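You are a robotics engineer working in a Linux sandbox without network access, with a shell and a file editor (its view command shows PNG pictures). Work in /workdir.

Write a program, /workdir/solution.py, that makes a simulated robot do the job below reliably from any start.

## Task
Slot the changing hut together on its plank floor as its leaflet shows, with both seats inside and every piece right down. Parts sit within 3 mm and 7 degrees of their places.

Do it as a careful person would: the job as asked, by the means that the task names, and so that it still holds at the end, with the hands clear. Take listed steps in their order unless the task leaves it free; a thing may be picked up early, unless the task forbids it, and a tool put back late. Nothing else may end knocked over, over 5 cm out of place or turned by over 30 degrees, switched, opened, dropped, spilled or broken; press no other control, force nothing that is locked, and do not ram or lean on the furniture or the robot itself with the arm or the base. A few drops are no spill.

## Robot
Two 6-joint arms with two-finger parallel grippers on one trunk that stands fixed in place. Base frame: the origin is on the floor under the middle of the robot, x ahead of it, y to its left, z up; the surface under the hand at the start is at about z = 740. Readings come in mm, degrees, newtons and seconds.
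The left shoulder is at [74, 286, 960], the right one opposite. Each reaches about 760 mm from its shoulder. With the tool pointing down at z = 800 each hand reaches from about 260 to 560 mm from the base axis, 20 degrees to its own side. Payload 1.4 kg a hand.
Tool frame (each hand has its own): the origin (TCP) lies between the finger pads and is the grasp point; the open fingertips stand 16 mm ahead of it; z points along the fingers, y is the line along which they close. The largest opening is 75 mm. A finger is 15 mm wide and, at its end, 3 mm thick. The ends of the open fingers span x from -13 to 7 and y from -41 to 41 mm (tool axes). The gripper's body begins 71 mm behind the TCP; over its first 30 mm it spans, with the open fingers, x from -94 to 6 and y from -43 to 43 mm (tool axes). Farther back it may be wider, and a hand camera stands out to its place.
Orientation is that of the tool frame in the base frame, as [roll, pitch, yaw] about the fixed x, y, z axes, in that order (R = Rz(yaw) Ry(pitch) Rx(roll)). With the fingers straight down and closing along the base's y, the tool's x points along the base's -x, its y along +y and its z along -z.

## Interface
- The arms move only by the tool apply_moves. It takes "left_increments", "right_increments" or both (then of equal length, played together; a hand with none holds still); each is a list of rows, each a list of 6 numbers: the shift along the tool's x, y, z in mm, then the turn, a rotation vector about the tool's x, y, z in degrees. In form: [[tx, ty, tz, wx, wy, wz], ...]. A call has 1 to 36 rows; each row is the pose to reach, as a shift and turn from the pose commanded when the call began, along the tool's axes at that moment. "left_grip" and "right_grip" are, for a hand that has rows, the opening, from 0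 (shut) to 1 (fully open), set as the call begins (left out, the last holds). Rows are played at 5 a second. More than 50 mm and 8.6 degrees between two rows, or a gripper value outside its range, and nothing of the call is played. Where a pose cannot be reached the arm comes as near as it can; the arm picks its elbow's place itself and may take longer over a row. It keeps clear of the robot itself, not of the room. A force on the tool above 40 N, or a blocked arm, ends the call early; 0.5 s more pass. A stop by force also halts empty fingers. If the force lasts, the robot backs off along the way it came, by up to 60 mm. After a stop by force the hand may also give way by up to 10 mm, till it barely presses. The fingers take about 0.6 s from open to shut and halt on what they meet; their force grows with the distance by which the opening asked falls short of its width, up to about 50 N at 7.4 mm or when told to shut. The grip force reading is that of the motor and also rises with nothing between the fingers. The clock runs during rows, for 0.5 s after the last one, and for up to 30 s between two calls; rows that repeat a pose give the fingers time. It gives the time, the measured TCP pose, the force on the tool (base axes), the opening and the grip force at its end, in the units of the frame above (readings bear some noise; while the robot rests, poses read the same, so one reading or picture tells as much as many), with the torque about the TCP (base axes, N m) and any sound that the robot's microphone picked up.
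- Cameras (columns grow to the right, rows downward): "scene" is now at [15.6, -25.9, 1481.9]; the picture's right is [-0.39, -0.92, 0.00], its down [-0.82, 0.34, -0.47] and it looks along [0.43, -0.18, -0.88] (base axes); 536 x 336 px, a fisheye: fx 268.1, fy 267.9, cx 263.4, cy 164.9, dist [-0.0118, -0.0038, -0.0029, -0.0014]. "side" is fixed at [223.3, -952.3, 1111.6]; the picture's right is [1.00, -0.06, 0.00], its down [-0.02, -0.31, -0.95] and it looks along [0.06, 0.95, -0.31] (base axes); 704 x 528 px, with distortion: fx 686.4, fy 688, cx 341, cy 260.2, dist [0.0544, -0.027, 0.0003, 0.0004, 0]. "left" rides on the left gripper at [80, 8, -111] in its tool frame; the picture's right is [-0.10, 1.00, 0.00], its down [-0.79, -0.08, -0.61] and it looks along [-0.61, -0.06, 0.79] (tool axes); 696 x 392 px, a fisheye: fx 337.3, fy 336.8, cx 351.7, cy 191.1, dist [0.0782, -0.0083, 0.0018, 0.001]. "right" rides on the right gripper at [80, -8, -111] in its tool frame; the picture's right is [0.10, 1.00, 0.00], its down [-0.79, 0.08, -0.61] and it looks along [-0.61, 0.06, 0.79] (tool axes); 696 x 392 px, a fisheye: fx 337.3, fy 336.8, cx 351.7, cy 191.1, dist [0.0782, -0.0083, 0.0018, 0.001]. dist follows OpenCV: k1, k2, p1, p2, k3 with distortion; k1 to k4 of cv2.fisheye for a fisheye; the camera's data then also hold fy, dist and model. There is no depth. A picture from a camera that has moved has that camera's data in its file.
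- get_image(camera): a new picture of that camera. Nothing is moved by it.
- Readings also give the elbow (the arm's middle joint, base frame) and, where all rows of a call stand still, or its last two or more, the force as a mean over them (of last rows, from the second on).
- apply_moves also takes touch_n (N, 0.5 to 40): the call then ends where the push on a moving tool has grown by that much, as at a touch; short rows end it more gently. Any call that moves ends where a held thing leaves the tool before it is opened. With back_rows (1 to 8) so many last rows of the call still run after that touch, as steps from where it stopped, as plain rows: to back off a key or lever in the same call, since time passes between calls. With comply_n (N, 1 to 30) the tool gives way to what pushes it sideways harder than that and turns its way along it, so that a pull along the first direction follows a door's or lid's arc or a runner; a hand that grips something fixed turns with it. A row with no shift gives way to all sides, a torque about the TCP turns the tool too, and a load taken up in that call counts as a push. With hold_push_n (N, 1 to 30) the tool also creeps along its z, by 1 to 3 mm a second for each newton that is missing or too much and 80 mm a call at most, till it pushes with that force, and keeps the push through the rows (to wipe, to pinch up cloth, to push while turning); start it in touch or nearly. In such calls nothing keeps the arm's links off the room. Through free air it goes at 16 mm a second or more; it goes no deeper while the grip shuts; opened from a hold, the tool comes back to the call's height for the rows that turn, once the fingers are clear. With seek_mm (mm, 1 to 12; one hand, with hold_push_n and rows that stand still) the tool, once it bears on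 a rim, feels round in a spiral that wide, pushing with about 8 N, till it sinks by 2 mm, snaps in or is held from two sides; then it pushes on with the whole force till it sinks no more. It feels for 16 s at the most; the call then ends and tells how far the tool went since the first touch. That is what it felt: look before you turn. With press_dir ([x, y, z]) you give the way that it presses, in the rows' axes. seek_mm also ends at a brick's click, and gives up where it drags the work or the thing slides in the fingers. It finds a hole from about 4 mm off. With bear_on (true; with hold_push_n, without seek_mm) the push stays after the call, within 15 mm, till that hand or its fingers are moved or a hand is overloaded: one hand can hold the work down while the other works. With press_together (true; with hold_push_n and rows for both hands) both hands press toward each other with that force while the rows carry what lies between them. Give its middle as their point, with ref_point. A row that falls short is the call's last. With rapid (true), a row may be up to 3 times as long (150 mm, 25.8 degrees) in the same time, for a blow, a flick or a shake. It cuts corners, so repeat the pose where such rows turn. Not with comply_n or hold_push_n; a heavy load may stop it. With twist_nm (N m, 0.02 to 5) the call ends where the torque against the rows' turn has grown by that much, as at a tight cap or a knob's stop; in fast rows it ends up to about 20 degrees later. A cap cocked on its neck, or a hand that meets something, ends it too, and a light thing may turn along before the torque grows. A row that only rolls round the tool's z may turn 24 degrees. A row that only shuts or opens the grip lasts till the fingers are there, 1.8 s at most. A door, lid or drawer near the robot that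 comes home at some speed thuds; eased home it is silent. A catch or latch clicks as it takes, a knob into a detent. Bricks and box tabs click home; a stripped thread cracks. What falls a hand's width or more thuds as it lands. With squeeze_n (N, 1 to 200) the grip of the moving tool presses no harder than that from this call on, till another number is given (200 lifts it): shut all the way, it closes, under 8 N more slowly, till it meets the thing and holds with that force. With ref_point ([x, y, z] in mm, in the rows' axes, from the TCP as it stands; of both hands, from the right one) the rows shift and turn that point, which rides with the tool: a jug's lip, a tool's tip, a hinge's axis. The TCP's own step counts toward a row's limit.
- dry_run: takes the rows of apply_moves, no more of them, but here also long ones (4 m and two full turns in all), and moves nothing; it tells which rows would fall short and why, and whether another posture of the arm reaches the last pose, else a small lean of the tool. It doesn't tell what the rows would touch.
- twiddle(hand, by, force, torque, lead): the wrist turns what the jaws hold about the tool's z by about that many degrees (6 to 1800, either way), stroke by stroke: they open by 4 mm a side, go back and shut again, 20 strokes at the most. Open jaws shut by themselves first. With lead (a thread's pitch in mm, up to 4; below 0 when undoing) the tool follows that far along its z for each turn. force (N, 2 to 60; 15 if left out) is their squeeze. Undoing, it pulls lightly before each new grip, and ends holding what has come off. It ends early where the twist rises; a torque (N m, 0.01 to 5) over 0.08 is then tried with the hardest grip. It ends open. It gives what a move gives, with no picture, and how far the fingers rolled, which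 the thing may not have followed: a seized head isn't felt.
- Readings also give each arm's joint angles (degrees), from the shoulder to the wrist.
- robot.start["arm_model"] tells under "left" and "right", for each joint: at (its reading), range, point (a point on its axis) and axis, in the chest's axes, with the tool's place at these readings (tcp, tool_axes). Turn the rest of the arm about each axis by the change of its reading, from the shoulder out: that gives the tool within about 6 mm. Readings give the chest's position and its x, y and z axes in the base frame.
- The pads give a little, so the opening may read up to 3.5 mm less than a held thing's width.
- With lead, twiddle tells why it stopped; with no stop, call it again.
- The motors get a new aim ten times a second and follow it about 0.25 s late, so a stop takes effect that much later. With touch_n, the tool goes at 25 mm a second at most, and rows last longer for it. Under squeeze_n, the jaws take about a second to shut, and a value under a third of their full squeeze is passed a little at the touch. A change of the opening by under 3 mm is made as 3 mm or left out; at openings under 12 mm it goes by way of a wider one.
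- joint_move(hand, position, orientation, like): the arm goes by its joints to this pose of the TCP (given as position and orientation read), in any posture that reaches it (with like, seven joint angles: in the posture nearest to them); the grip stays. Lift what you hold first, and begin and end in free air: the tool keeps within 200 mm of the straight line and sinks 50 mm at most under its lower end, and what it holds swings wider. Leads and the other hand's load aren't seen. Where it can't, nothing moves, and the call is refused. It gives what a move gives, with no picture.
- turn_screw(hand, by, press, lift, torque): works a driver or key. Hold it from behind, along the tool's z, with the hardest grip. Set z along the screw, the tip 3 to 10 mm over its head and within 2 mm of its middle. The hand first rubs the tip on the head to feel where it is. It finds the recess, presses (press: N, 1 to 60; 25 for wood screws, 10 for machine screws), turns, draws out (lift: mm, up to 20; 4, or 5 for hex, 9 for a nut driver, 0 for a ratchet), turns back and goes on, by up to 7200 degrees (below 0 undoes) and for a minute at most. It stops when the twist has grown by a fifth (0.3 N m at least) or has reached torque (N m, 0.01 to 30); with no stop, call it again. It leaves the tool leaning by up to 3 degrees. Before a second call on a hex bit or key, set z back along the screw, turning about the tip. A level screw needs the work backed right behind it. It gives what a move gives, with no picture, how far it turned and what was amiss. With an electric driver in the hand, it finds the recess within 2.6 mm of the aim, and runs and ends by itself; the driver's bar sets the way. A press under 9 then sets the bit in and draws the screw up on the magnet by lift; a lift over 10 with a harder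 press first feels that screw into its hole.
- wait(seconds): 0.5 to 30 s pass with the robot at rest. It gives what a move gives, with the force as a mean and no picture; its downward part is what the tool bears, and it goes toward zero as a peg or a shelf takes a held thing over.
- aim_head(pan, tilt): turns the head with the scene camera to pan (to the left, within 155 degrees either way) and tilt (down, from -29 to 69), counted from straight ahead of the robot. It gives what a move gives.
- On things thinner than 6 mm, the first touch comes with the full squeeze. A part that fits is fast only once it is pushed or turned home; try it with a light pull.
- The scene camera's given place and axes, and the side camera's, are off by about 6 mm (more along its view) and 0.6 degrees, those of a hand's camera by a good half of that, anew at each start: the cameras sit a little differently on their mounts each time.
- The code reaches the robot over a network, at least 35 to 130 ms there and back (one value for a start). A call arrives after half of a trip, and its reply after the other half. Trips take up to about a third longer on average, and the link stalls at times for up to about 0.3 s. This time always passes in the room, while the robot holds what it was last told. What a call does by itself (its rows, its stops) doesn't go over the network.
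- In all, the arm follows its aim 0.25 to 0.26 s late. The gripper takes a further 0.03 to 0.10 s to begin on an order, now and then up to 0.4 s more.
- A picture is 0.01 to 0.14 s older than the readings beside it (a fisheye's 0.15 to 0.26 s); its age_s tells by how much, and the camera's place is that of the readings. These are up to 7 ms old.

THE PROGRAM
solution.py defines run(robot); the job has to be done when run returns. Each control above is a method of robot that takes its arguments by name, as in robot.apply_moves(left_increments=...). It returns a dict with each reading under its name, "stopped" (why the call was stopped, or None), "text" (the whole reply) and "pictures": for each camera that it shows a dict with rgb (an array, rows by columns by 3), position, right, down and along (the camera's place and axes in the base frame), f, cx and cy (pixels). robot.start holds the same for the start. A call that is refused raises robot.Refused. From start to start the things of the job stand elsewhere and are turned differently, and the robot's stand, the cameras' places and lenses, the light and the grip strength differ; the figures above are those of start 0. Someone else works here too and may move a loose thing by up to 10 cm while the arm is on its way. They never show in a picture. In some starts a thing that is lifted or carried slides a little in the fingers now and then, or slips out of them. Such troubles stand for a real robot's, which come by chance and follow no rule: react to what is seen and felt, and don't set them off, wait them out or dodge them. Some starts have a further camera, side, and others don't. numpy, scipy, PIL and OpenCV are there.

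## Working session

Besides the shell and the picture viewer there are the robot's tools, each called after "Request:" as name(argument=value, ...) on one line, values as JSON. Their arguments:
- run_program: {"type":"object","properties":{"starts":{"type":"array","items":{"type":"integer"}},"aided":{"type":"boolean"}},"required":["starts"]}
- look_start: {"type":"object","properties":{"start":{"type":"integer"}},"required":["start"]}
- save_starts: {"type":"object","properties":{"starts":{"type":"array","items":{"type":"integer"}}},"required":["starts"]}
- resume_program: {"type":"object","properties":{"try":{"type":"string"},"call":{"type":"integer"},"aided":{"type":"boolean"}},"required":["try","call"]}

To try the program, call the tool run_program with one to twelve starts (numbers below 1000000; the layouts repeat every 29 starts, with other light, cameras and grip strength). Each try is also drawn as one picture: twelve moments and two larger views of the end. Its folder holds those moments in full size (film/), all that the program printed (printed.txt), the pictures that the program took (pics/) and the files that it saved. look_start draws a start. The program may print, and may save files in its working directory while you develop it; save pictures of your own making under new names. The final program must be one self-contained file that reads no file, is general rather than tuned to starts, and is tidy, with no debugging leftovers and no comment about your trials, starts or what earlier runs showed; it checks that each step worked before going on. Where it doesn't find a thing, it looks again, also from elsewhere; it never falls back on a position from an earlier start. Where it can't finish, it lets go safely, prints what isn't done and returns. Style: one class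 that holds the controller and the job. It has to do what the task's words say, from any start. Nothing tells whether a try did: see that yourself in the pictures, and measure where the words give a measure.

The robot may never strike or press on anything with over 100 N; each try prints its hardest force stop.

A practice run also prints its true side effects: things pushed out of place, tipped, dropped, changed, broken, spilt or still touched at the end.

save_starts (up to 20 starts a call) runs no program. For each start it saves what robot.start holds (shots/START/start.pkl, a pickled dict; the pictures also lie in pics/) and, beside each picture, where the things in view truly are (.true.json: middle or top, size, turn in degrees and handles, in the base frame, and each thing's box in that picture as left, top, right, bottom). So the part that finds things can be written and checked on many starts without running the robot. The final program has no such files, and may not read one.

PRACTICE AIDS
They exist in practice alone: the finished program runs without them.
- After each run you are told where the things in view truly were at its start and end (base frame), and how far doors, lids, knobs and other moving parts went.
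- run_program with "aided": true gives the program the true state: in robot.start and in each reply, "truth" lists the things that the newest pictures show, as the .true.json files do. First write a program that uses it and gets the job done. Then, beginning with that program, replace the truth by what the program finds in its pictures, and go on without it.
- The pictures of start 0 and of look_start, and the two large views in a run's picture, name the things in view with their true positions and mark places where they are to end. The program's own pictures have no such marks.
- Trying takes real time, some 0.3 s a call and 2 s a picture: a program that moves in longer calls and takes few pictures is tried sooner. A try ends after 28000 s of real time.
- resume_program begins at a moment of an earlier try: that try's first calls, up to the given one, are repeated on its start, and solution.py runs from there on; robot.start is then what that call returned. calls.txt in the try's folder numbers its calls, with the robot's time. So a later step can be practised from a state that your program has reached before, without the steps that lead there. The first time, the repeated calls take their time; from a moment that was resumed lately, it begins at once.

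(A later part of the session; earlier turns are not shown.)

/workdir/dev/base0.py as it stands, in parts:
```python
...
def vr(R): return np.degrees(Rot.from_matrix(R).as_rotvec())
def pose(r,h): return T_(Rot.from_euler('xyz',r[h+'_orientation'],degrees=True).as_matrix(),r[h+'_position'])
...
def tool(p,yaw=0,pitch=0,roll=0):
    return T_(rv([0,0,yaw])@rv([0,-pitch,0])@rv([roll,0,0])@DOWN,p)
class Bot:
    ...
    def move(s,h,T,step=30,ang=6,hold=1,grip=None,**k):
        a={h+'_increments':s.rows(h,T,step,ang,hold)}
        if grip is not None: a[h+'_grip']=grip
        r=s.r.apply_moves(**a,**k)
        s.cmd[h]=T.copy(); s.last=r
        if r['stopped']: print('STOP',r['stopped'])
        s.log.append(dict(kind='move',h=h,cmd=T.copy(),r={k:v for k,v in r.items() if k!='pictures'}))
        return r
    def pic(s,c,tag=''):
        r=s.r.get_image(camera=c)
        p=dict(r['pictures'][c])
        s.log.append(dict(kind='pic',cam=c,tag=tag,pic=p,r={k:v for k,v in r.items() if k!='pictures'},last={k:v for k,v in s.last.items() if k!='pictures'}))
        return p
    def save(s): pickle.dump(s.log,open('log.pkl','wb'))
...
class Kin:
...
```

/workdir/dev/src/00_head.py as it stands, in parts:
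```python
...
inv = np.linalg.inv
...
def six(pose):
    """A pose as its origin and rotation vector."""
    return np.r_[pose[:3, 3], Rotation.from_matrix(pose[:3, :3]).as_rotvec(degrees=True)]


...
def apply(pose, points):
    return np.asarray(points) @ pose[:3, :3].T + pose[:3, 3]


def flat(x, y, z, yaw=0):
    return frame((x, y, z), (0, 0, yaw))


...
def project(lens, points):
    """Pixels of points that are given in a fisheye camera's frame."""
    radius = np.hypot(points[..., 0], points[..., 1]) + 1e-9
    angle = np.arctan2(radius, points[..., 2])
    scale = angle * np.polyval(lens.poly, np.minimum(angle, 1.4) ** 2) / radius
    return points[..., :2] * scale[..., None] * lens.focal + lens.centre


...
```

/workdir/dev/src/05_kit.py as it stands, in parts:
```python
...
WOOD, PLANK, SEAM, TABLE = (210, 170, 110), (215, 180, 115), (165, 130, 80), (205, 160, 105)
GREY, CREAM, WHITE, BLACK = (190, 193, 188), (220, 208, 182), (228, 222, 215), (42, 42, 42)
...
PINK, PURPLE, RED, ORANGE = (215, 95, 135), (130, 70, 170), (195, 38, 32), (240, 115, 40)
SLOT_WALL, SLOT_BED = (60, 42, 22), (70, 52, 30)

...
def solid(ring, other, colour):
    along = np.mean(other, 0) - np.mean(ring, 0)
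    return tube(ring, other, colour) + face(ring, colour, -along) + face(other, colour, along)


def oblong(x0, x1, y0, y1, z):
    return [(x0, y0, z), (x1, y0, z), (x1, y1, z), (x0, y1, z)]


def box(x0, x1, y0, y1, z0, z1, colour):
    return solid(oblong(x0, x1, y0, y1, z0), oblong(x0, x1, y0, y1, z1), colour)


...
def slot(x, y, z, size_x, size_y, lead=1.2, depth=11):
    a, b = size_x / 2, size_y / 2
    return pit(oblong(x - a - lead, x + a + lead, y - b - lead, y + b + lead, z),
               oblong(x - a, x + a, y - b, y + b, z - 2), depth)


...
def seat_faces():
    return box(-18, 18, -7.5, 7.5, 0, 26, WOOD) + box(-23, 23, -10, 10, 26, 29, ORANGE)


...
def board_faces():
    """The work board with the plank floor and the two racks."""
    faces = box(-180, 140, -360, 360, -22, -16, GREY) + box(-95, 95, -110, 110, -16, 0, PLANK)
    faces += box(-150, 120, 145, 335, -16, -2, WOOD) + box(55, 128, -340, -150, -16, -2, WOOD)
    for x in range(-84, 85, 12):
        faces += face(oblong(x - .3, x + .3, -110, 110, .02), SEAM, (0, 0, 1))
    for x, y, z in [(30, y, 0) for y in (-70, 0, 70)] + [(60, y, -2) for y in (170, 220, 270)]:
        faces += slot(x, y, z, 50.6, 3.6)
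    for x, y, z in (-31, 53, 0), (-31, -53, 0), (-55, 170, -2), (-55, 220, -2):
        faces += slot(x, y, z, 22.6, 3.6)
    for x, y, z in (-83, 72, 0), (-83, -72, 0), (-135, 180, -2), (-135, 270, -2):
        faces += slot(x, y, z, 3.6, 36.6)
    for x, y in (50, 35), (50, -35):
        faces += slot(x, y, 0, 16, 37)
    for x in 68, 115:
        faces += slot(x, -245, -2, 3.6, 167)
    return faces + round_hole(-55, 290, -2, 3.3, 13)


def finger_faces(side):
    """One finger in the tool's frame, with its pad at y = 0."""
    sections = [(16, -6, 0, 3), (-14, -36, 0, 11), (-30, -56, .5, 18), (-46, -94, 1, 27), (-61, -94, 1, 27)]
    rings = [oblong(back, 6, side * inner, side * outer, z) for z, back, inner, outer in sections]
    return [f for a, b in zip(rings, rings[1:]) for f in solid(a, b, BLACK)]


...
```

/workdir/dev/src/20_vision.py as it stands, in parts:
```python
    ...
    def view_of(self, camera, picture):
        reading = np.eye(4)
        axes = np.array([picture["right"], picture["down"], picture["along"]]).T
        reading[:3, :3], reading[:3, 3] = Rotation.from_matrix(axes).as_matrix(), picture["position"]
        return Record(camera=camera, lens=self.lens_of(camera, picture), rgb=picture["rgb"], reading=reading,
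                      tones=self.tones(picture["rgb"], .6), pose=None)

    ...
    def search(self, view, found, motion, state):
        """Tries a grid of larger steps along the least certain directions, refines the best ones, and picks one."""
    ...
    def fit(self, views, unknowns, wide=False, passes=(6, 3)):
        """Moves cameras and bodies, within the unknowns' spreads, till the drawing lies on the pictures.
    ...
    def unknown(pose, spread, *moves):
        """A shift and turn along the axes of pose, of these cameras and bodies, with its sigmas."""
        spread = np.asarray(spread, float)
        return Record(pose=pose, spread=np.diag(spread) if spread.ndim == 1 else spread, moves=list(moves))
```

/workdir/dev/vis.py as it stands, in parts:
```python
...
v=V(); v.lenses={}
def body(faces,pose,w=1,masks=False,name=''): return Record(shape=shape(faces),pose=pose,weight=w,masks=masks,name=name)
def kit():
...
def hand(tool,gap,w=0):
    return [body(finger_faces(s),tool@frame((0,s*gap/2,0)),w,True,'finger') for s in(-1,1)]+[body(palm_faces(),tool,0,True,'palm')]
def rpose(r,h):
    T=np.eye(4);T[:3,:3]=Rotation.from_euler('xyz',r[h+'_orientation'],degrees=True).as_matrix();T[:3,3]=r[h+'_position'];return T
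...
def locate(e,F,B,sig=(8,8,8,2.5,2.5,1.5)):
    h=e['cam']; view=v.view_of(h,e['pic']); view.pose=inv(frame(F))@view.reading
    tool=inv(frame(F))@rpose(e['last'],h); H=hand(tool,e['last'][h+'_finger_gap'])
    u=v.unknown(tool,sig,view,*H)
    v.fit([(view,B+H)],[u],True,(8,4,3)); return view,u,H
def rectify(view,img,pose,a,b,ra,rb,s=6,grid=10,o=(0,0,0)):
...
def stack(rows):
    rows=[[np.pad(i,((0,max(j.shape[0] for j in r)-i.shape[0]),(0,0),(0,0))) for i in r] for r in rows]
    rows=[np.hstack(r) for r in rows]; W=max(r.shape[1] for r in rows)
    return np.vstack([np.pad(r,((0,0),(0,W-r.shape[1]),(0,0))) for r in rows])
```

View /tmp/m.png

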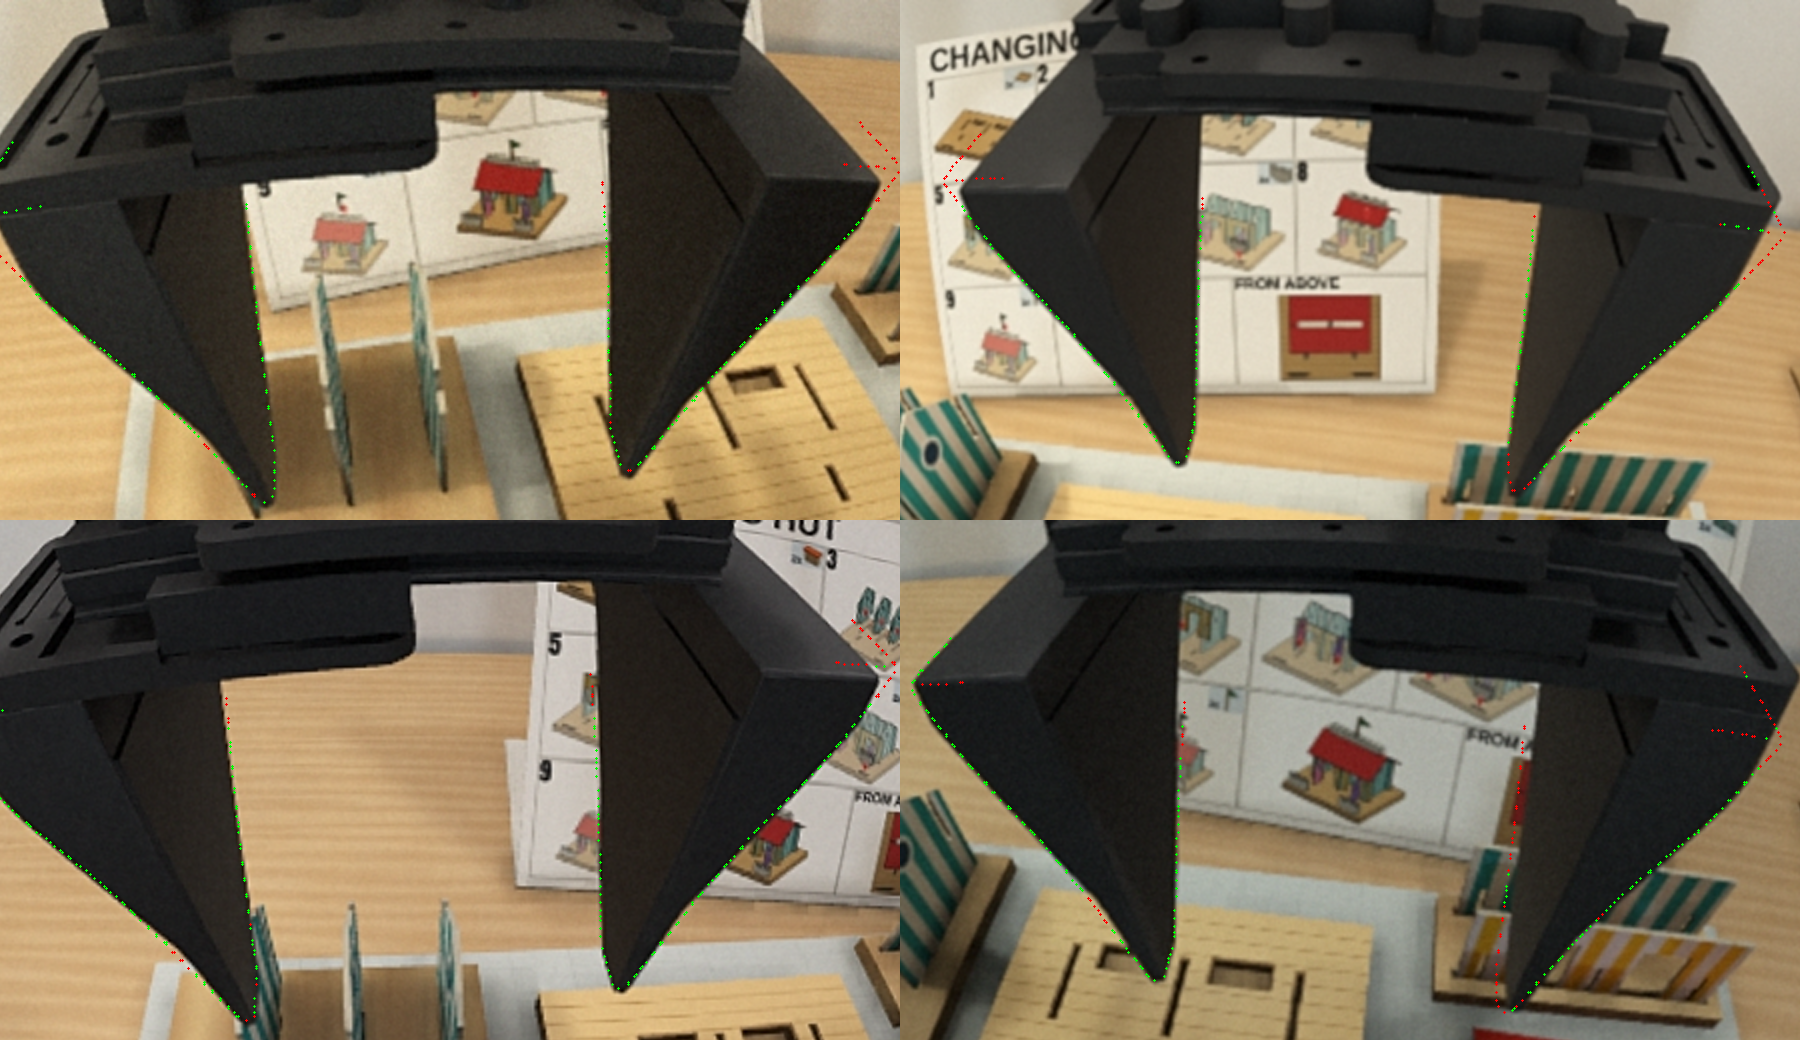

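```bash
cd /workdir; cat > /tmp/fing2.py <<'E'
exec(open('dev/vis.py').read())
Z=[16,8,-14,-36,-50,-61]; BK=[-6,-14,-36,-70,-94,-94]
p=np.array([0,0,1,2,3,4, 3,4.5,10,17,22,25.])
def finger_faces(side):
    rings = [oblong(back, 6, side * inner, side * outer, z) for z, back, inner, outer in zip(Z,BK,p[:6],p[6:])]
    return [f for a, b in zip(rings, rings[1:]) for f in solid(a, b, BLACK)]
V_=[]
for n in range(0,29):
    S=pickle.load(open(f'shots/{n}/start.pkl','rb'))
    for h in('left','right'):
        if (n+(h=='left'))%2: continue
        v.lenses={}
        view=v.view_of(h,S['pictures'][h]); view.m0=inv(rpose(S,h))@view.reading; view.gap=S[h+'_finger_gap']; view.pose=view.m0.copy()
        V_.append(view)
for it in range(4):
    A=[];Y=[];R=[];sc=[]
    for view in V_:
        H=hand(np.eye(4),view.gap,1); view.pose=view.m0.copy()
        u=v.unknown(np.eye(4),(3,3,3,.05,.05,.05),view)
        v.fit([(view,H)],[u],True,(6,3,3)); R.append(u.step[:3]); sc.append((H[0].score,H[1].score))
        f=v.last_fit.sets[0][2]; q,pl=v.last_fit.matched[0]; m=(q*np.exp(-.5*((pl-v.last_fit.moved[:,None])/2.5)**2)); k=m.argmax(1); ok=m.max(1)>.2
        res=pl[np.arange(len(k)),k]-v.last_fit.moved
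        P=f.points; s=np.sign(P[:,1]); outer=P[:,0]>3
        cam=inv(view.pose)
        d=lambda e:((project(view.lens,apply(cam,P+e))-project(view.lens,apply(cam,P)))*f.normals).sum(1)
        dy=d(np.c_[0*s,s,0*s]); W=np.stack([np.interp(-P[:,2],-np.array(Z),np.eye(6)[i]) for i in range(6)],1)
        a=np.hstack([W*(~outer*dy)[:,None],W*(outer*dy)[:,None]]); t=np.stack([d(e) for e in np.eye(3)],1)
        a,t,res=a[ok],t[ok],res[ok]
        Pn=np.eye(len(t))-t@np.linalg.solve(t.T@t+np.eye(3)*.3/9,t.T)
        A.append(a.T@Pn@a);Y.append(a.T@Pn@(res-t@u.step[:3]*0))
    print(it,np.mean(R,0),np.std(R,0),np.mean(sc),np.sort(np.min(sc,1))[:5])
    pri=np.eye(12)*5; pri[0,0]=pri[6,6]=1e4
    p=p+np.linalg.solve(sum(A)+pri,sum(Y)); print(p)
E
python3 /tmp/fing2.py
```

```text
0 [-0.93  0.9   1.81] [3.16 2.26 3.22] 0.649832157147056 [0.38 0.5  0.53 0.53 0.53]
[-0.01  0.01  1.62  4.56  3.    3.91  3.    3.88  8.82 17.97 23.36 24.72]
1 [-0.63  0.81  1.66] [3.09 2.28 3.2 ] 0.7949164455706188 [0.51 0.63 0.64 0.66 0.67]
[-0.03  0.03  1.66  5.81  2.66  3.64  2.99  3.82  8.55 18.14 23.55 24.38]
2 [-0.64  0.81  1.76] [3.09 2.28 3.16] 0.6742094623376729 [0.42 0.47 0.56 0.6  0.6 ]
[-0.04 -0.02  1.59  6.12  2.55  3.48  2.98  3.66  8.38 17.94 23.44 23.96]
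3 [-0.84  0.81  1.95] [3.08 2.27 3.14] 0.6748216699647301 [0.44 0.48 0.57 0.59 0.6 ]
[-0.06 -0.04  1.56  6.24  2.57  3.58  2.97  3.63  8.36 17.93 23.43 23.87]
```

```bash
cd /workdir; python3 - <<'E'
import re
s=open('dev/src/05_kit.py').read()
s=s.replace("sections = [(16, -6, 0, 3), (-14, -36, 0, 11), (-30, -56, .5, 18), (-46, -94, 1, 27), (-61, -94, 1, 27)]",
"sections = [(16, -6, 0, 3), (8, -14, 0, 3.8), (-14, -36, 1.5, 8.5), (-48, -84, 5, 23), (-61, -94, 4, 24.5)]")
open('dev/src/05_kit.py','w').write(s)
E
cat > /tmp/s1.py <<'E'
exec(open('dev/vis.py').read())
L=pickle.load(open('runs/008_start25/log.pkl','rb'))
ims=[]
for i in (111,115,119,120):
    e=L[i]; im=e['pic']['rgb'][::-1,::-1,::-1]; ims.append(cv2.resize(im,None,fx=1.3,fy=1.3,interpolation=cv2.INTER_CUBIC))
cv2.imwrite('/tmp/m.png',stack([ims[:2],ims[2:]]))
E
python3 /tmp/s1.py
```

```text
(no output)
```

View /tmp/m.png

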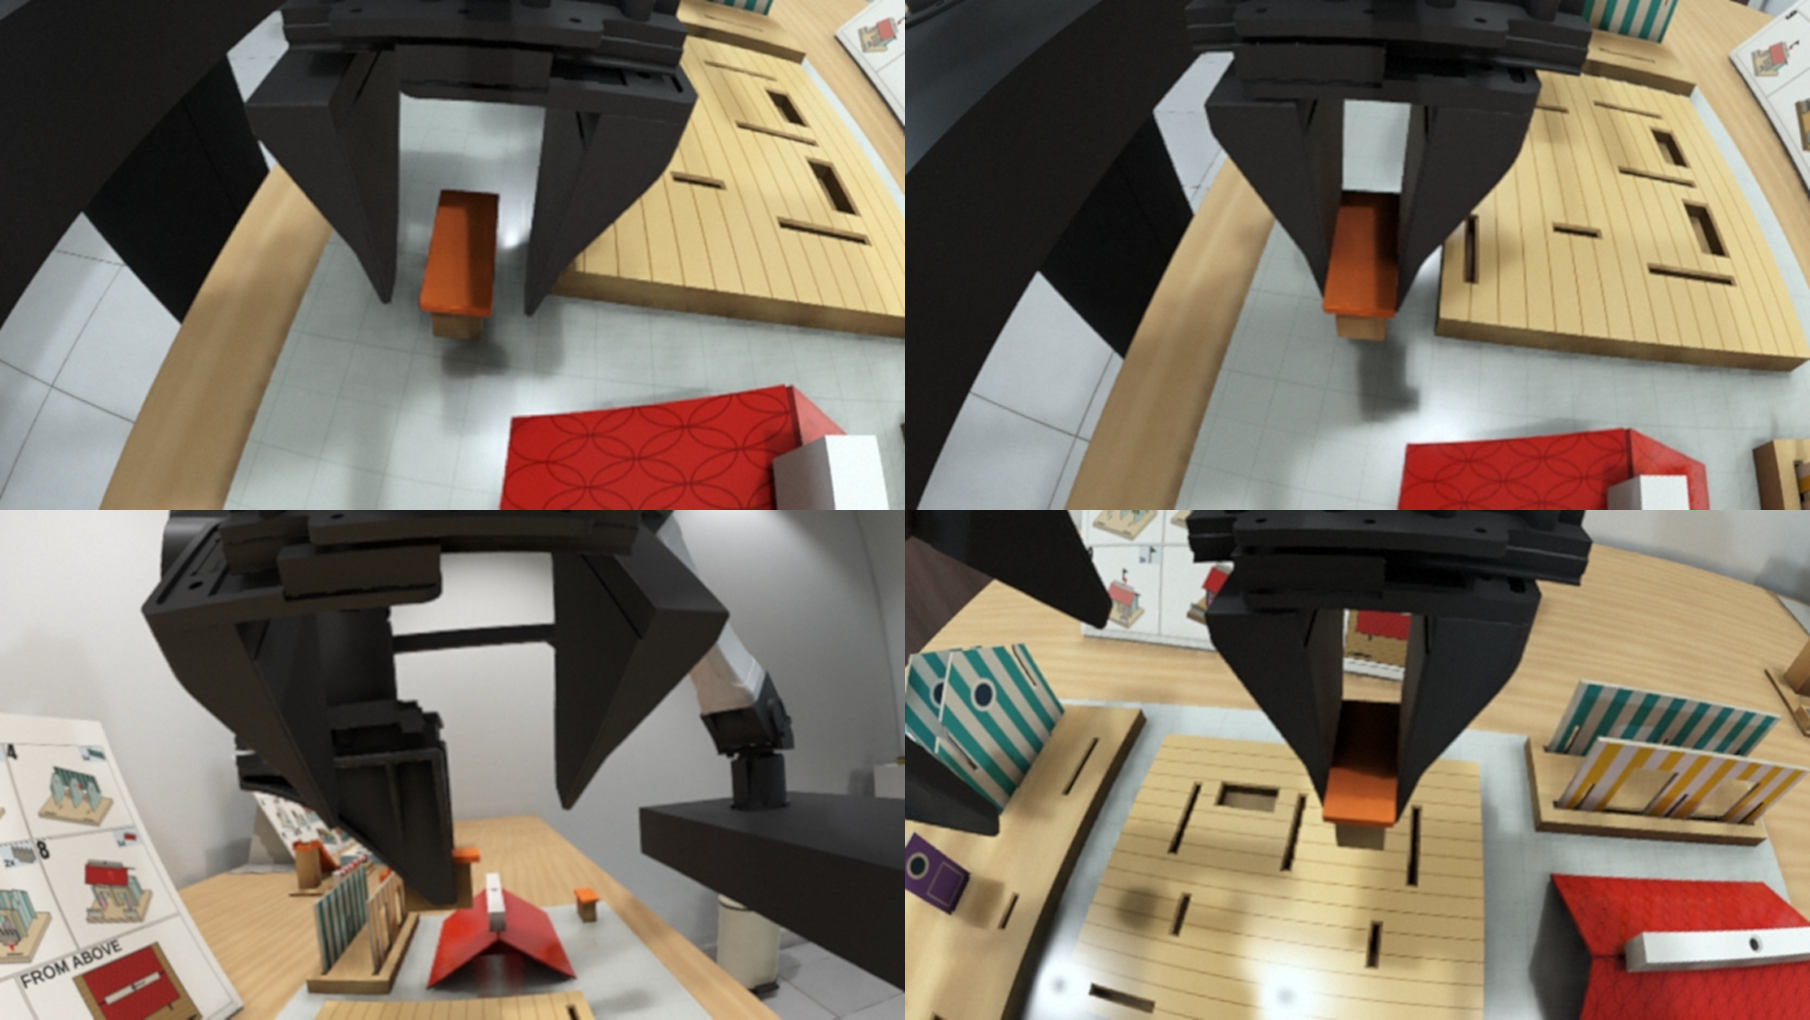

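```bash
cd /workdir; cat > /tmp/s2.py <<'E'
exec(open('dev/vis.py').read())
L=pickle.load(open('runs/008_start25/log.pkl','rb'))
F=(410,-30,762)
B=kit(); B=[B[0]]+B[8:11]
seat=body(seat_faces(),flat(-123,-115,-16,93),1)
view,u,H=locate(L[111],F,B); print(u.step,B[0].score)
us=v.unknown(seat.pose,(3,3,.01,.01,.01,3),seat); v.fit([(view,B+H+[seat])],[us],True); print(six(seat.pose),seat.score)
a=rectify(view,view.rgb,seat.pose,(0,1,0),(0,0,1),(-16,16),(-5,35),s=14,grid=5,o=(-18,0,0))
b=rectify(view,view.drawing,seat.pose,(0,1,0),(0,0,1),(-16,16),(-5,35),s=14,grid=5,o=(-18,0,0))
view,u,H=locate(L[120],F,B); print(u.step,B[0].score)
c=rectify(view,view.rgb,np.eye(4),(0,-1,0),(1,0,0),(-62,-8),(35,65),s=14,grid=5)
d=rectify(view,view.drawing,np.eye(4),(0,-1,0),(1,0,0),(-62,-8),(35,65),s=14,grid=5)
print(view.pose[:3,3])
cv2.imwrite('/tmp/m.png',stack([[a,b],[c,d]]))
E
python3 /tmp/s2.py
```

```text
[ 3.27  3.32  1.66 -0.23  0.6  -1.75] 0.9778206364513018
[-123.33 -115.57  -16.     -0.      0.     92.92] 0.8773584905660378
[ 2.07  1.18  1.43 -0.2   0.38 -1.78] 0.8607888631090487
[-90.65 -50.7  224.97]
```

View /tmp/m.png

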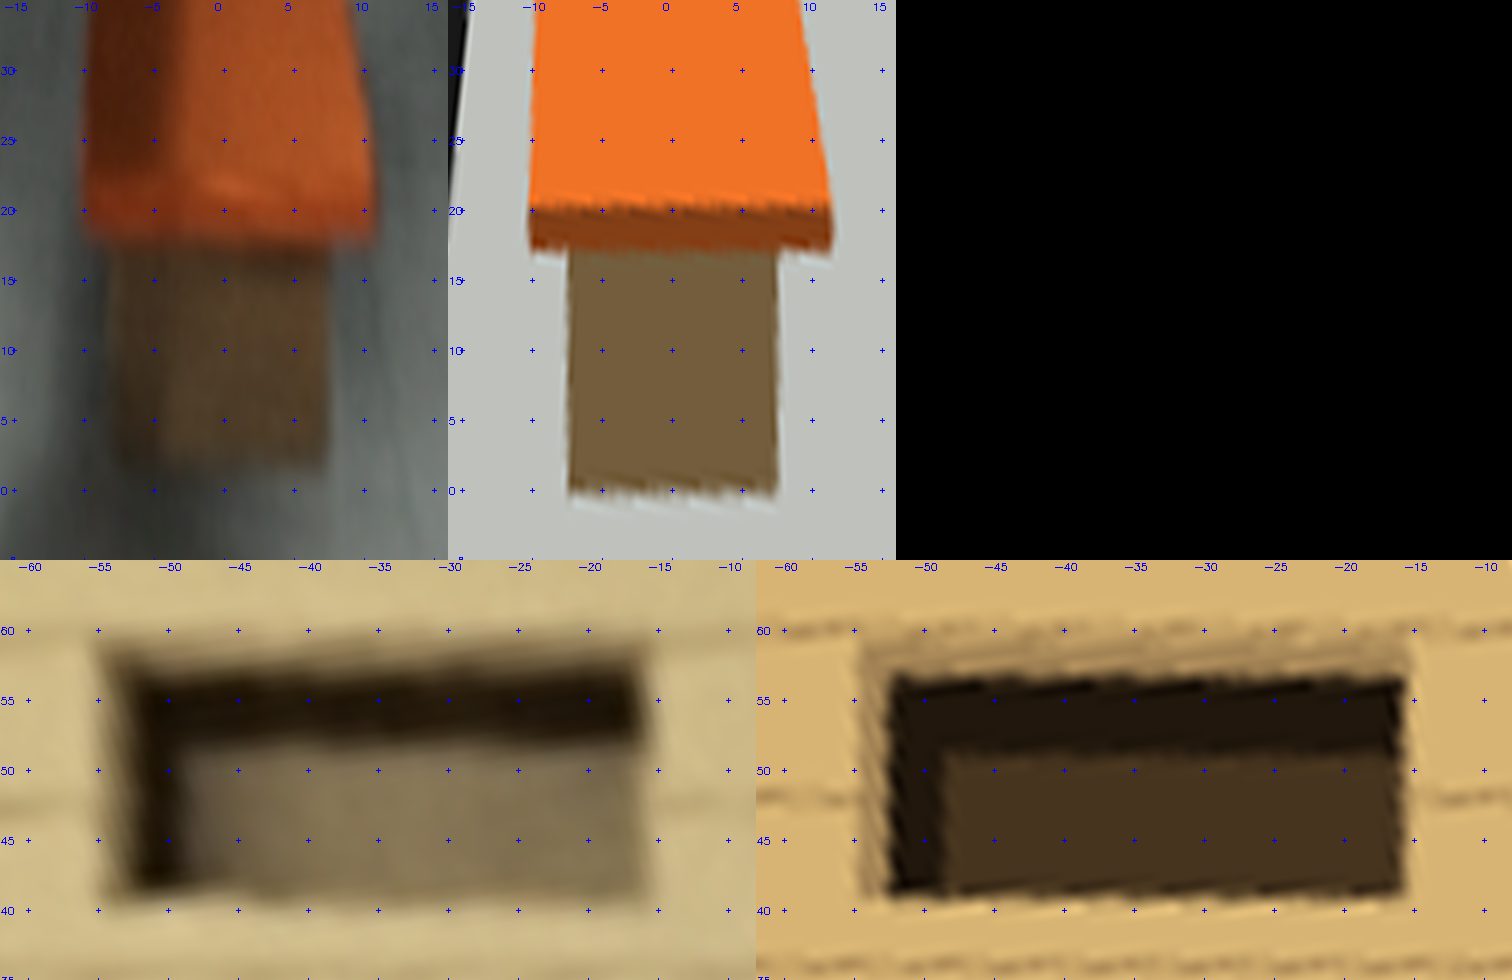

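```bash
cd /workdir; python3 - <<'E'
s=open('dev/src/05_kit.py').read()
s=s.replace("return box(-18, 18, -7.5, 7.5, 0, 26, WOOD) + box(-23, 23, -10, 10, 26, 29, ORANGE)","return box(-18, 18, -8, 8, 0, 25, WOOD) + box(-23, 23, -10, 10, 25, 29, ORANGE)")
s=s.replace("faces += slot(x, y, 0, 16, 37)","faces += slot(x, y, 0, 16.6, 36.6, depth=10)")
s=s.replace("SLOT_WALL, SLOT_BED = (60, 42, 22), (70, 52, 30)","SLOT_WALL, SLOT_BED = (60, 42, 22), (110, 88, 55)")
open('dev/src/05_kit.py','w').write(s)
E
cat > /tmp/s3.py <<'E'
exec(open('dev/vis.py').read())
L=pickle.load(open('runs/008_start25/log.pkl','rb'))
F=(410,-30,762)
B=kit(); ims=[]
L2=pickle.load(open('runs/004_start15/log.pkl','rb'))
for e,F_ in [(L2[i],(360,20,762)) for i in (60,64,68,72)]:
    view,u,H=locate(e,F_,B); print(u.step,B[0].score,view.pose[:3,3])
    ims.append(rectify(view,view.rgb,flat(-55,290,-14,90),(1,0,0),(0,0,1),(-15,45),(5,70),s=7,grid=10))
r=[cv2.resize(L[i]['pic']['rgb'][::-1,::-1,::-1],None,fx=1.2,fy=1.2,interpolation=cv2.INTER_CUBIC) for i in (179,182)]
cv2.imwrite('/tmp/m.png',stack([ims,r]))
E
python3 /tmp/s3.py
```

```text
[-1.33 -3.09 -2.38  0.68 -3.45 -0.79] 0.9637046307884856 [-242.2   228.85  223.43]
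[-3.02  1.18 -7.01 -0.59 -3.72 -0.24] 0.9948630136986302 [-185.8   306.35  193.78]
[-0.62  0.32 -2.75 -3.43  0.67  1.27] 0.8620689655172413 [-84.86 437.85 205.76]
[ 0.82  0.55 -3.25 -3.29  1.23  1.58] 0.9158576051779935 [ 30.5  454.83 233.22]
```

View /tmp/m.png

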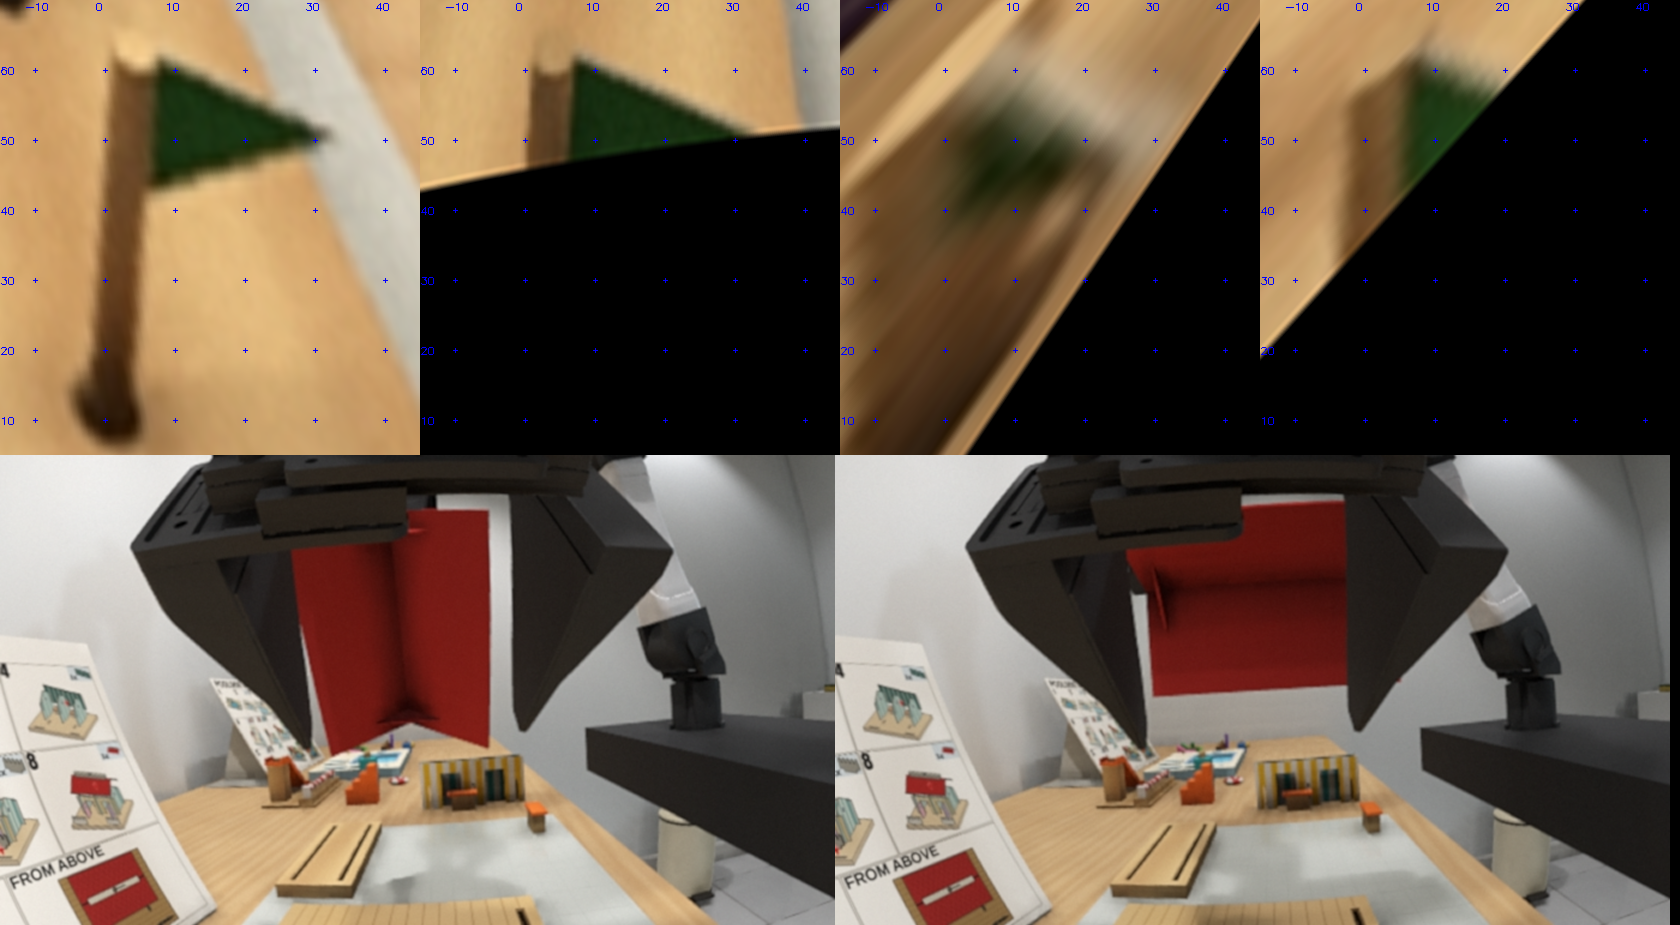

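```bash
cd /workdir; cat > dev/e6.py <<'E'
def run(robot):
    b=Bot(robot); K={h:Kin(robot.start,h) for h in('left','right')}
    b.move('left',tool([300,330,950])); b.move('right',tool([330,-200,900]))
    def dry(h,Ts):
        I=np.linalg.inv(b.cmd[h]); rows=[list(map(float,np.r_[(I@T)[:3,3],vr((I@T)[:3,:3])])) for T in Ts]
        return robot.dry_run(**{h+'_increments':rows})
    r=dry('right',[tool([x,-150,770],90) for x in range(260,150,-10)])
    print({k:v for k,v in r.items()})
    out=[]
    for y in(-60,-200,-330,-380,-420):
        for z,yaw,pitch in((765,90,0),(765,0,0),(765,0,-20),(765,45,0),(765,45,-20),(765,0,30),(820,0,0),(850,90,0),(880,90,0),(910,90,0)):
            if y not in(-200,-420) and (z,yaw,pitch) not in((765,90,0),(765,0,0)): continue
            xs=list(range(330,115,-6))
            r=dry('right',[tool([x,y,z],yaw,pitch) for x in xs])
            out.append((y,z,yaw,pitch,xs,r['text']))
    pickle.dump(out,open('dry.pkl','wb'))
    robot.aim_head(pan=0,tilt=69); b.pic('scene'); robot.aim_head(pan=-50,tilt=69); b.pic('scene'); b.save()
E
cat dev/base0.py dev/e6.py > solution.py
```

```text
(no output)
```

Request:
run_program(starts=[7], aided=true)

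```text
start 7: the program ran to its end; ended at 11 s after 33 calls; force stops 0; side effects: none; picture: runs/009_start7/film.png
truly, at the start (base frame, mm): cabin seat middle [222.0, -304.0, 760.0], turned 101.0 degrees; cabin seat middle [168.0, -404.0, 754.0], turned -85.0 degrees; striped gable middle [420.0, 140.0, 809.0], turned 0.0 degrees; striped gable middle [420.0, 190.0, 809.0], turned 0.0 degrees; striped gable middle [420.0, 240.0, 809.0], turned 0.0 degrees; plain cabin wall middle [475.0, -275.0, 787.0], turned -90.0 degrees; doorway wall middle [428.0, -275.0, 787.0], turned -90.0 degrees; pink cabin door middle [305.0, 140.0, 783.0], turned 0.0 degrees; purple cabin door middle [305.0, 190.0, 783.0], turned 0.0 degrees; picket fence middle [225.0, 150.0, 772.0], turned -90.0 degrees; picket fence middle [225.0, 240.0, 772.0], turned -90.0 degrees; cabin roof middle [322.0, -275.0, 776.0], turned -90.0 degrees; pennant flag middle [305.0, 275.0, 779.0], turned 90.0 degrees; plank floor middle [360.0, -30.0, 754.0], turned -90.0 degrees; hut work board middle [340.0, -30.0, 750.0], turned -90.0 degrees; changing hut leaflet middle [675.0, 30.0, 873.0], turned -79.0 degrees
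truly, at the end (base frame, mm): cabin seat middle [222.0, -304.0, 760.0], turned 101.0 degrees; cabin seat middle [168.0, -404.0, 754.0], turned -85.0 degrees; striped gable middle [420.0, 140.0, 809.0], turned 0.0 degrees; striped gable middle [420.0, 190.0, 809.0], turned 0.0 degrees; striped gable middle [420.0, 240.0, 809.0], turned 0.0 degrees; plain cabin wall middle [475.0, -275.0, 787.0], turned -90.0 degrees; doorway wall middle [428.0, -275.0, 787.0], turned -90.0 degrees; pink cabin door middle [305.0, 140.0, 783.0], turned 0.0 degrees; purple cabin door middle [305.0, 190.0, 783.0], turned 0.0 degrees; picket fence middle [225.0, 150.0, 772.0], turned -90.0 degrees; picket fence middle [225.0, 240.0, 772.0], turned -90.0 degrees; cabin roof middle [322.0, -275.0, 776.0], turned -90.0 degrees; pennant flag middle [305.0, 275.0, 779.0], turned 90.0 degrees; plank floor middle [360.0, -30.0, 754.0], turned -90.0 degrees; hut work board middle [340.0, -30.0, 750.0], turned -90.0 degrees; tower staircase middle [475.0, -550.0, 775.0], turned -90.0 degrees
 'right hand would fall short': "row 5, 6, 7, 8, 9, 10, 11 (row 5: the arm would meet the robot's body; short by 8.0 mm and 0.0 degrees; no clear posture reaches the last pose from here)", 'truth': [{'name': 'cabin seat', 'centre': [222.0, -304.0, 760.0], 'size': [46.0, 20.0, 29.0], 'yaw': 101.0, 'tilt': 0, 'foot_top_z': [746.0, 775.0]}, {'name': 'cabin seat', 'centre': [168.0, -404.0, 754.0], 'size': [46.0, 20.0, 29.0], 'yaw': -85.0, 'tilt': 0, 'foot_top_z': [740.0, 769.0]}, {'name': 'striped gable', 'centre': [420.0, 140.0, 809.0], 'size': [104.0, 3.0, 118.0], 'yaw': 0.0, 'tilt': 0, 'foot_top_z': [750.0, 868.0]}, {'name': 'striped gable', 'centre': [420.0, 190.0, 809.0], 'size': [104.0, 3.0, 118.0], 'yaw':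 0.0, 'tilt': 0, 'foot_top_z': [750.0, 868.0]}, {'name': 'striped gable', 'centre': [420.0, 240.0, 809.0], 'size': [104.0, 3.0, 118.0], 'yaw': 0.0, 'tilt': 0, 'foot_top_z': [750.0, 868.0]}, {'name': 'plain cabin wall', 'centre': [475.0, -275.0, 787.0], 'size': [166.0, 3.0, 76.0], 'yaw': -90.0, 'tilt': 0, 'foot_top_z': [749.0, 825.0]}, {'name': 'doorway wall', 'centre': [428.0, -275.0, 787.0], 'size': [166.0, 3.0, 76.0], 'yaw': -90.0, 'tilt': 0, 'foot_top_z': [749.0, 825.0]}, {'name': 'pink cabin door', 'centre': [305.0, 140.0, 783.0], 'size': [32.0, 3.0, 66.0], 'yaw': 0.0, 'tilt': 0, 'foot_top_z': [750.0, 816.0]}, {'name': 'purple cabin door', 'centre': [305.0, 190.0, 783.0], 'size': [32.0, 3.0, 66.0], 'yaw': 0.0, 'tilt': 0, 'foot_top_z': [750.0, 816.0]}, {'name': 'picket fence', 'centre': [225.0, 150.0, 772.0], 'size': [56.0, 3.0, 44.0], 'yaw': -90.0, 'tilt': 0, 'foot_top_z': [750.0, 794.0]}, {'name': 'picket fence', 'centre': [225.0, 240.0, 772.0], 'size': [56.0, 3.0, 44.0], 'yaw': -90.0, 'tilt': 0, 'foot_top_z': [750.0, 794.0]}, {'name': 'cabin roof', 'centre': [322.0, -275.0, 776.0], 'size': [176.0, 126.0, 61.0], 'yaw': -90.0, 'tilt': 0, 'foot_top_z': [746.0, 807.0]}, {'name': 'pennant flag', 'centre': [305.0, 275.0, 779.0], 'size': [33.0, 6.0, 62.0], 'yaw': 90.0, 'tilt': 4, 'foot_top_z': [747.0, 811.0]}, {'name': 'plank floor', 'centre': [360.0, -30.0, 754.0], 'size': [220.0, 190.0, 16.0], 'yaw': -90.0, 'tilt': 0, 'foot_top_z': [746.0, 762.0]}, {'name': 'hut work board', 'centre': [340.0, -30.0, 750.0], 'size': [720.0, 320.0, 20.0], 'yaw': -90.0, 'tilt': 0, 'foot_top_z': [740.0, 760.0]}, {'name': 'tower staircase', 'centre': [475.0, -550.0, 775.0], 'size': [32.0, 56.0, 70.0], 'yaw': -90.0, 'tilt': 0, 'foot_top_z': [740.0, 810.0]}], 'pictures': {}}
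```

```bash
cd /workdir; python3 - <<'E'
import pickle,re
D=pickle.load(open('runs/009_start7/dry.pkl','rb'))
for y,z,yaw,pitch,xs,t in D:
    l=[x for x in t.split('\n') if 'short' in x]
    if not l: print(y,z,yaw,pitch,'all ok'); continue
    m=re.search(r'row (\d+)',l[0]); rows=re.findall(r'\d+',l[0].split('(')[0]); print(y,z,yaw,pitch,'first bad x',xs[int(m.group(1))-1],len(rows),l[0].split('(')[1][:80])
E
python3 -c "
import cv2,numpy as np,glob
fs=sorted(glob.glob('/workdir/runs/009_start7/pics/*scene.png'));print(fs)
cv2.imwrite('/tmp/m.png',np.hstack([cv2.resize(cv2.imread(f),None,fx=1.7,fy=1.7,interpolation=cv2.INTER_CUBIC) for f in fs[-2:]]))"
```

```text
-60 765 90 0 first bad x 222 18 row 19: the arm would meet the robot's body; short by 5.0 mm and 0.0 degrees; no
-60 765 0 0 first bad x 168 9 row 28: the arm would meet the robot's body; short by 3.0 mm and 0.0 degrees; no
-200 765 90 0 first bad x 222 18 row 19: the arm would meet the robot's body; short by 6.0 mm and 0.0 degrees; no
-200 765 0 0 first bad x 180 11 row 26: the arm would meet the robot's body; short by 8.0 mm and 0.0 degrees; no
-200 765 0 -20 first bad x 156 7 row 30: the arm would meet the robot's body; short by 4.0 mm and 0.0 degrees; no
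-200 765 45 0 first bad x 204 15 row 22: the arm would meet the robot's body; short by 9.0 mm and 0.0 degrees; no
-200 765 45 -20 first bad x 192 13 row 24: the arm would meet the robot's body; short by 8.0 mm and 0.0 degrees; no
-200 765 0 30 first bad x 306 32 row 5: the arm would meet the robot's body; short by 8.0 mm and 0.0 degrees; no 
-200 820 0 0 first bad x 168 9 row 28: the arm would meet the robot's body; short by 3.0 mm and 0.0 degrees; no
-200 850 90 0 first bad x 204 15 row 22: the arm would meet the robot's body; short by 5.0 mm and 0.0 degrees; no
-200 880 90 0 first bad x 132 3 row 34: the arm would meet the robot's body; short by 7.0 mm and 0.0 degrees; no
-200 910 90 0 all ok
-330 765 90 0 first bad x 222 18 row 19: the arm would meet the robot's body; short by 6.0 mm and 0.0 degrees; no
-330 765 0 0 first bad x 198 14 row 23: the arm would meet the robot's body; short by 6.0 mm and 0.0 degrees; no
-380 765 90 0 first bad x 222 18 row 19: the arm would meet the robot's body; short by 6.0 mm and 0.0 degrees; no
-380 765 0 0 first bad x 180 11 row 26: the arm would meet the robot's body; short by 8.0 mm and 0.0 degrees; no
-420 765 90 0 first bad x 222 18 row 19: the arm would meet the robot's body; short by 6.0 mm and 0.0 degrees; no
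-420 765 0 0 first bad x 168 9 row 28: the arm would meet the robot's body; short by 4.0 mm and 0.0 degrees; no
-420 765 0 -20 first bad x 156 7 row 30: the arm would meet the robot's body; short by 4.0 mm and 0.0 degrees; no
-420 765 45 0 first bad x 204 15 row 22: the arm would meet the robot's body; short by 9.0 mm and 0.0 degrees; no
-420 765 45 -20 first bad x 192 13 row 24: the arm would meet the robot's body; short by 8.0 mm and 0.0 degrees; no
-420 765 0 30 first bad x 306 32 row 5: the arm would meet the robot's body; short by 8.0 mm and 0.0 degrees; no 
-420 820 0 0 first bad x 168 9 row 28: the arm would meet the robot's body; short by 4.0 mm and 0.0 degrees; no
-420 850 90 0 first bad x 204 15 row 22: the arm would meet the robot's body; short by 5.0 mm and 0.0 degrees; no
-420 880 90 0 first bad x 192 13 row 24: joint 6 at its end 
-420 910 90 0 first bad x 192 13 row 24: joint 6 at its end 
['/workdir/runs/009_start7/pics/000_scene.png', '/workdir/runs/009_start7/pics/032_scene.png', '/workdir/runs/009_start7/pics/034_scene.png']
```

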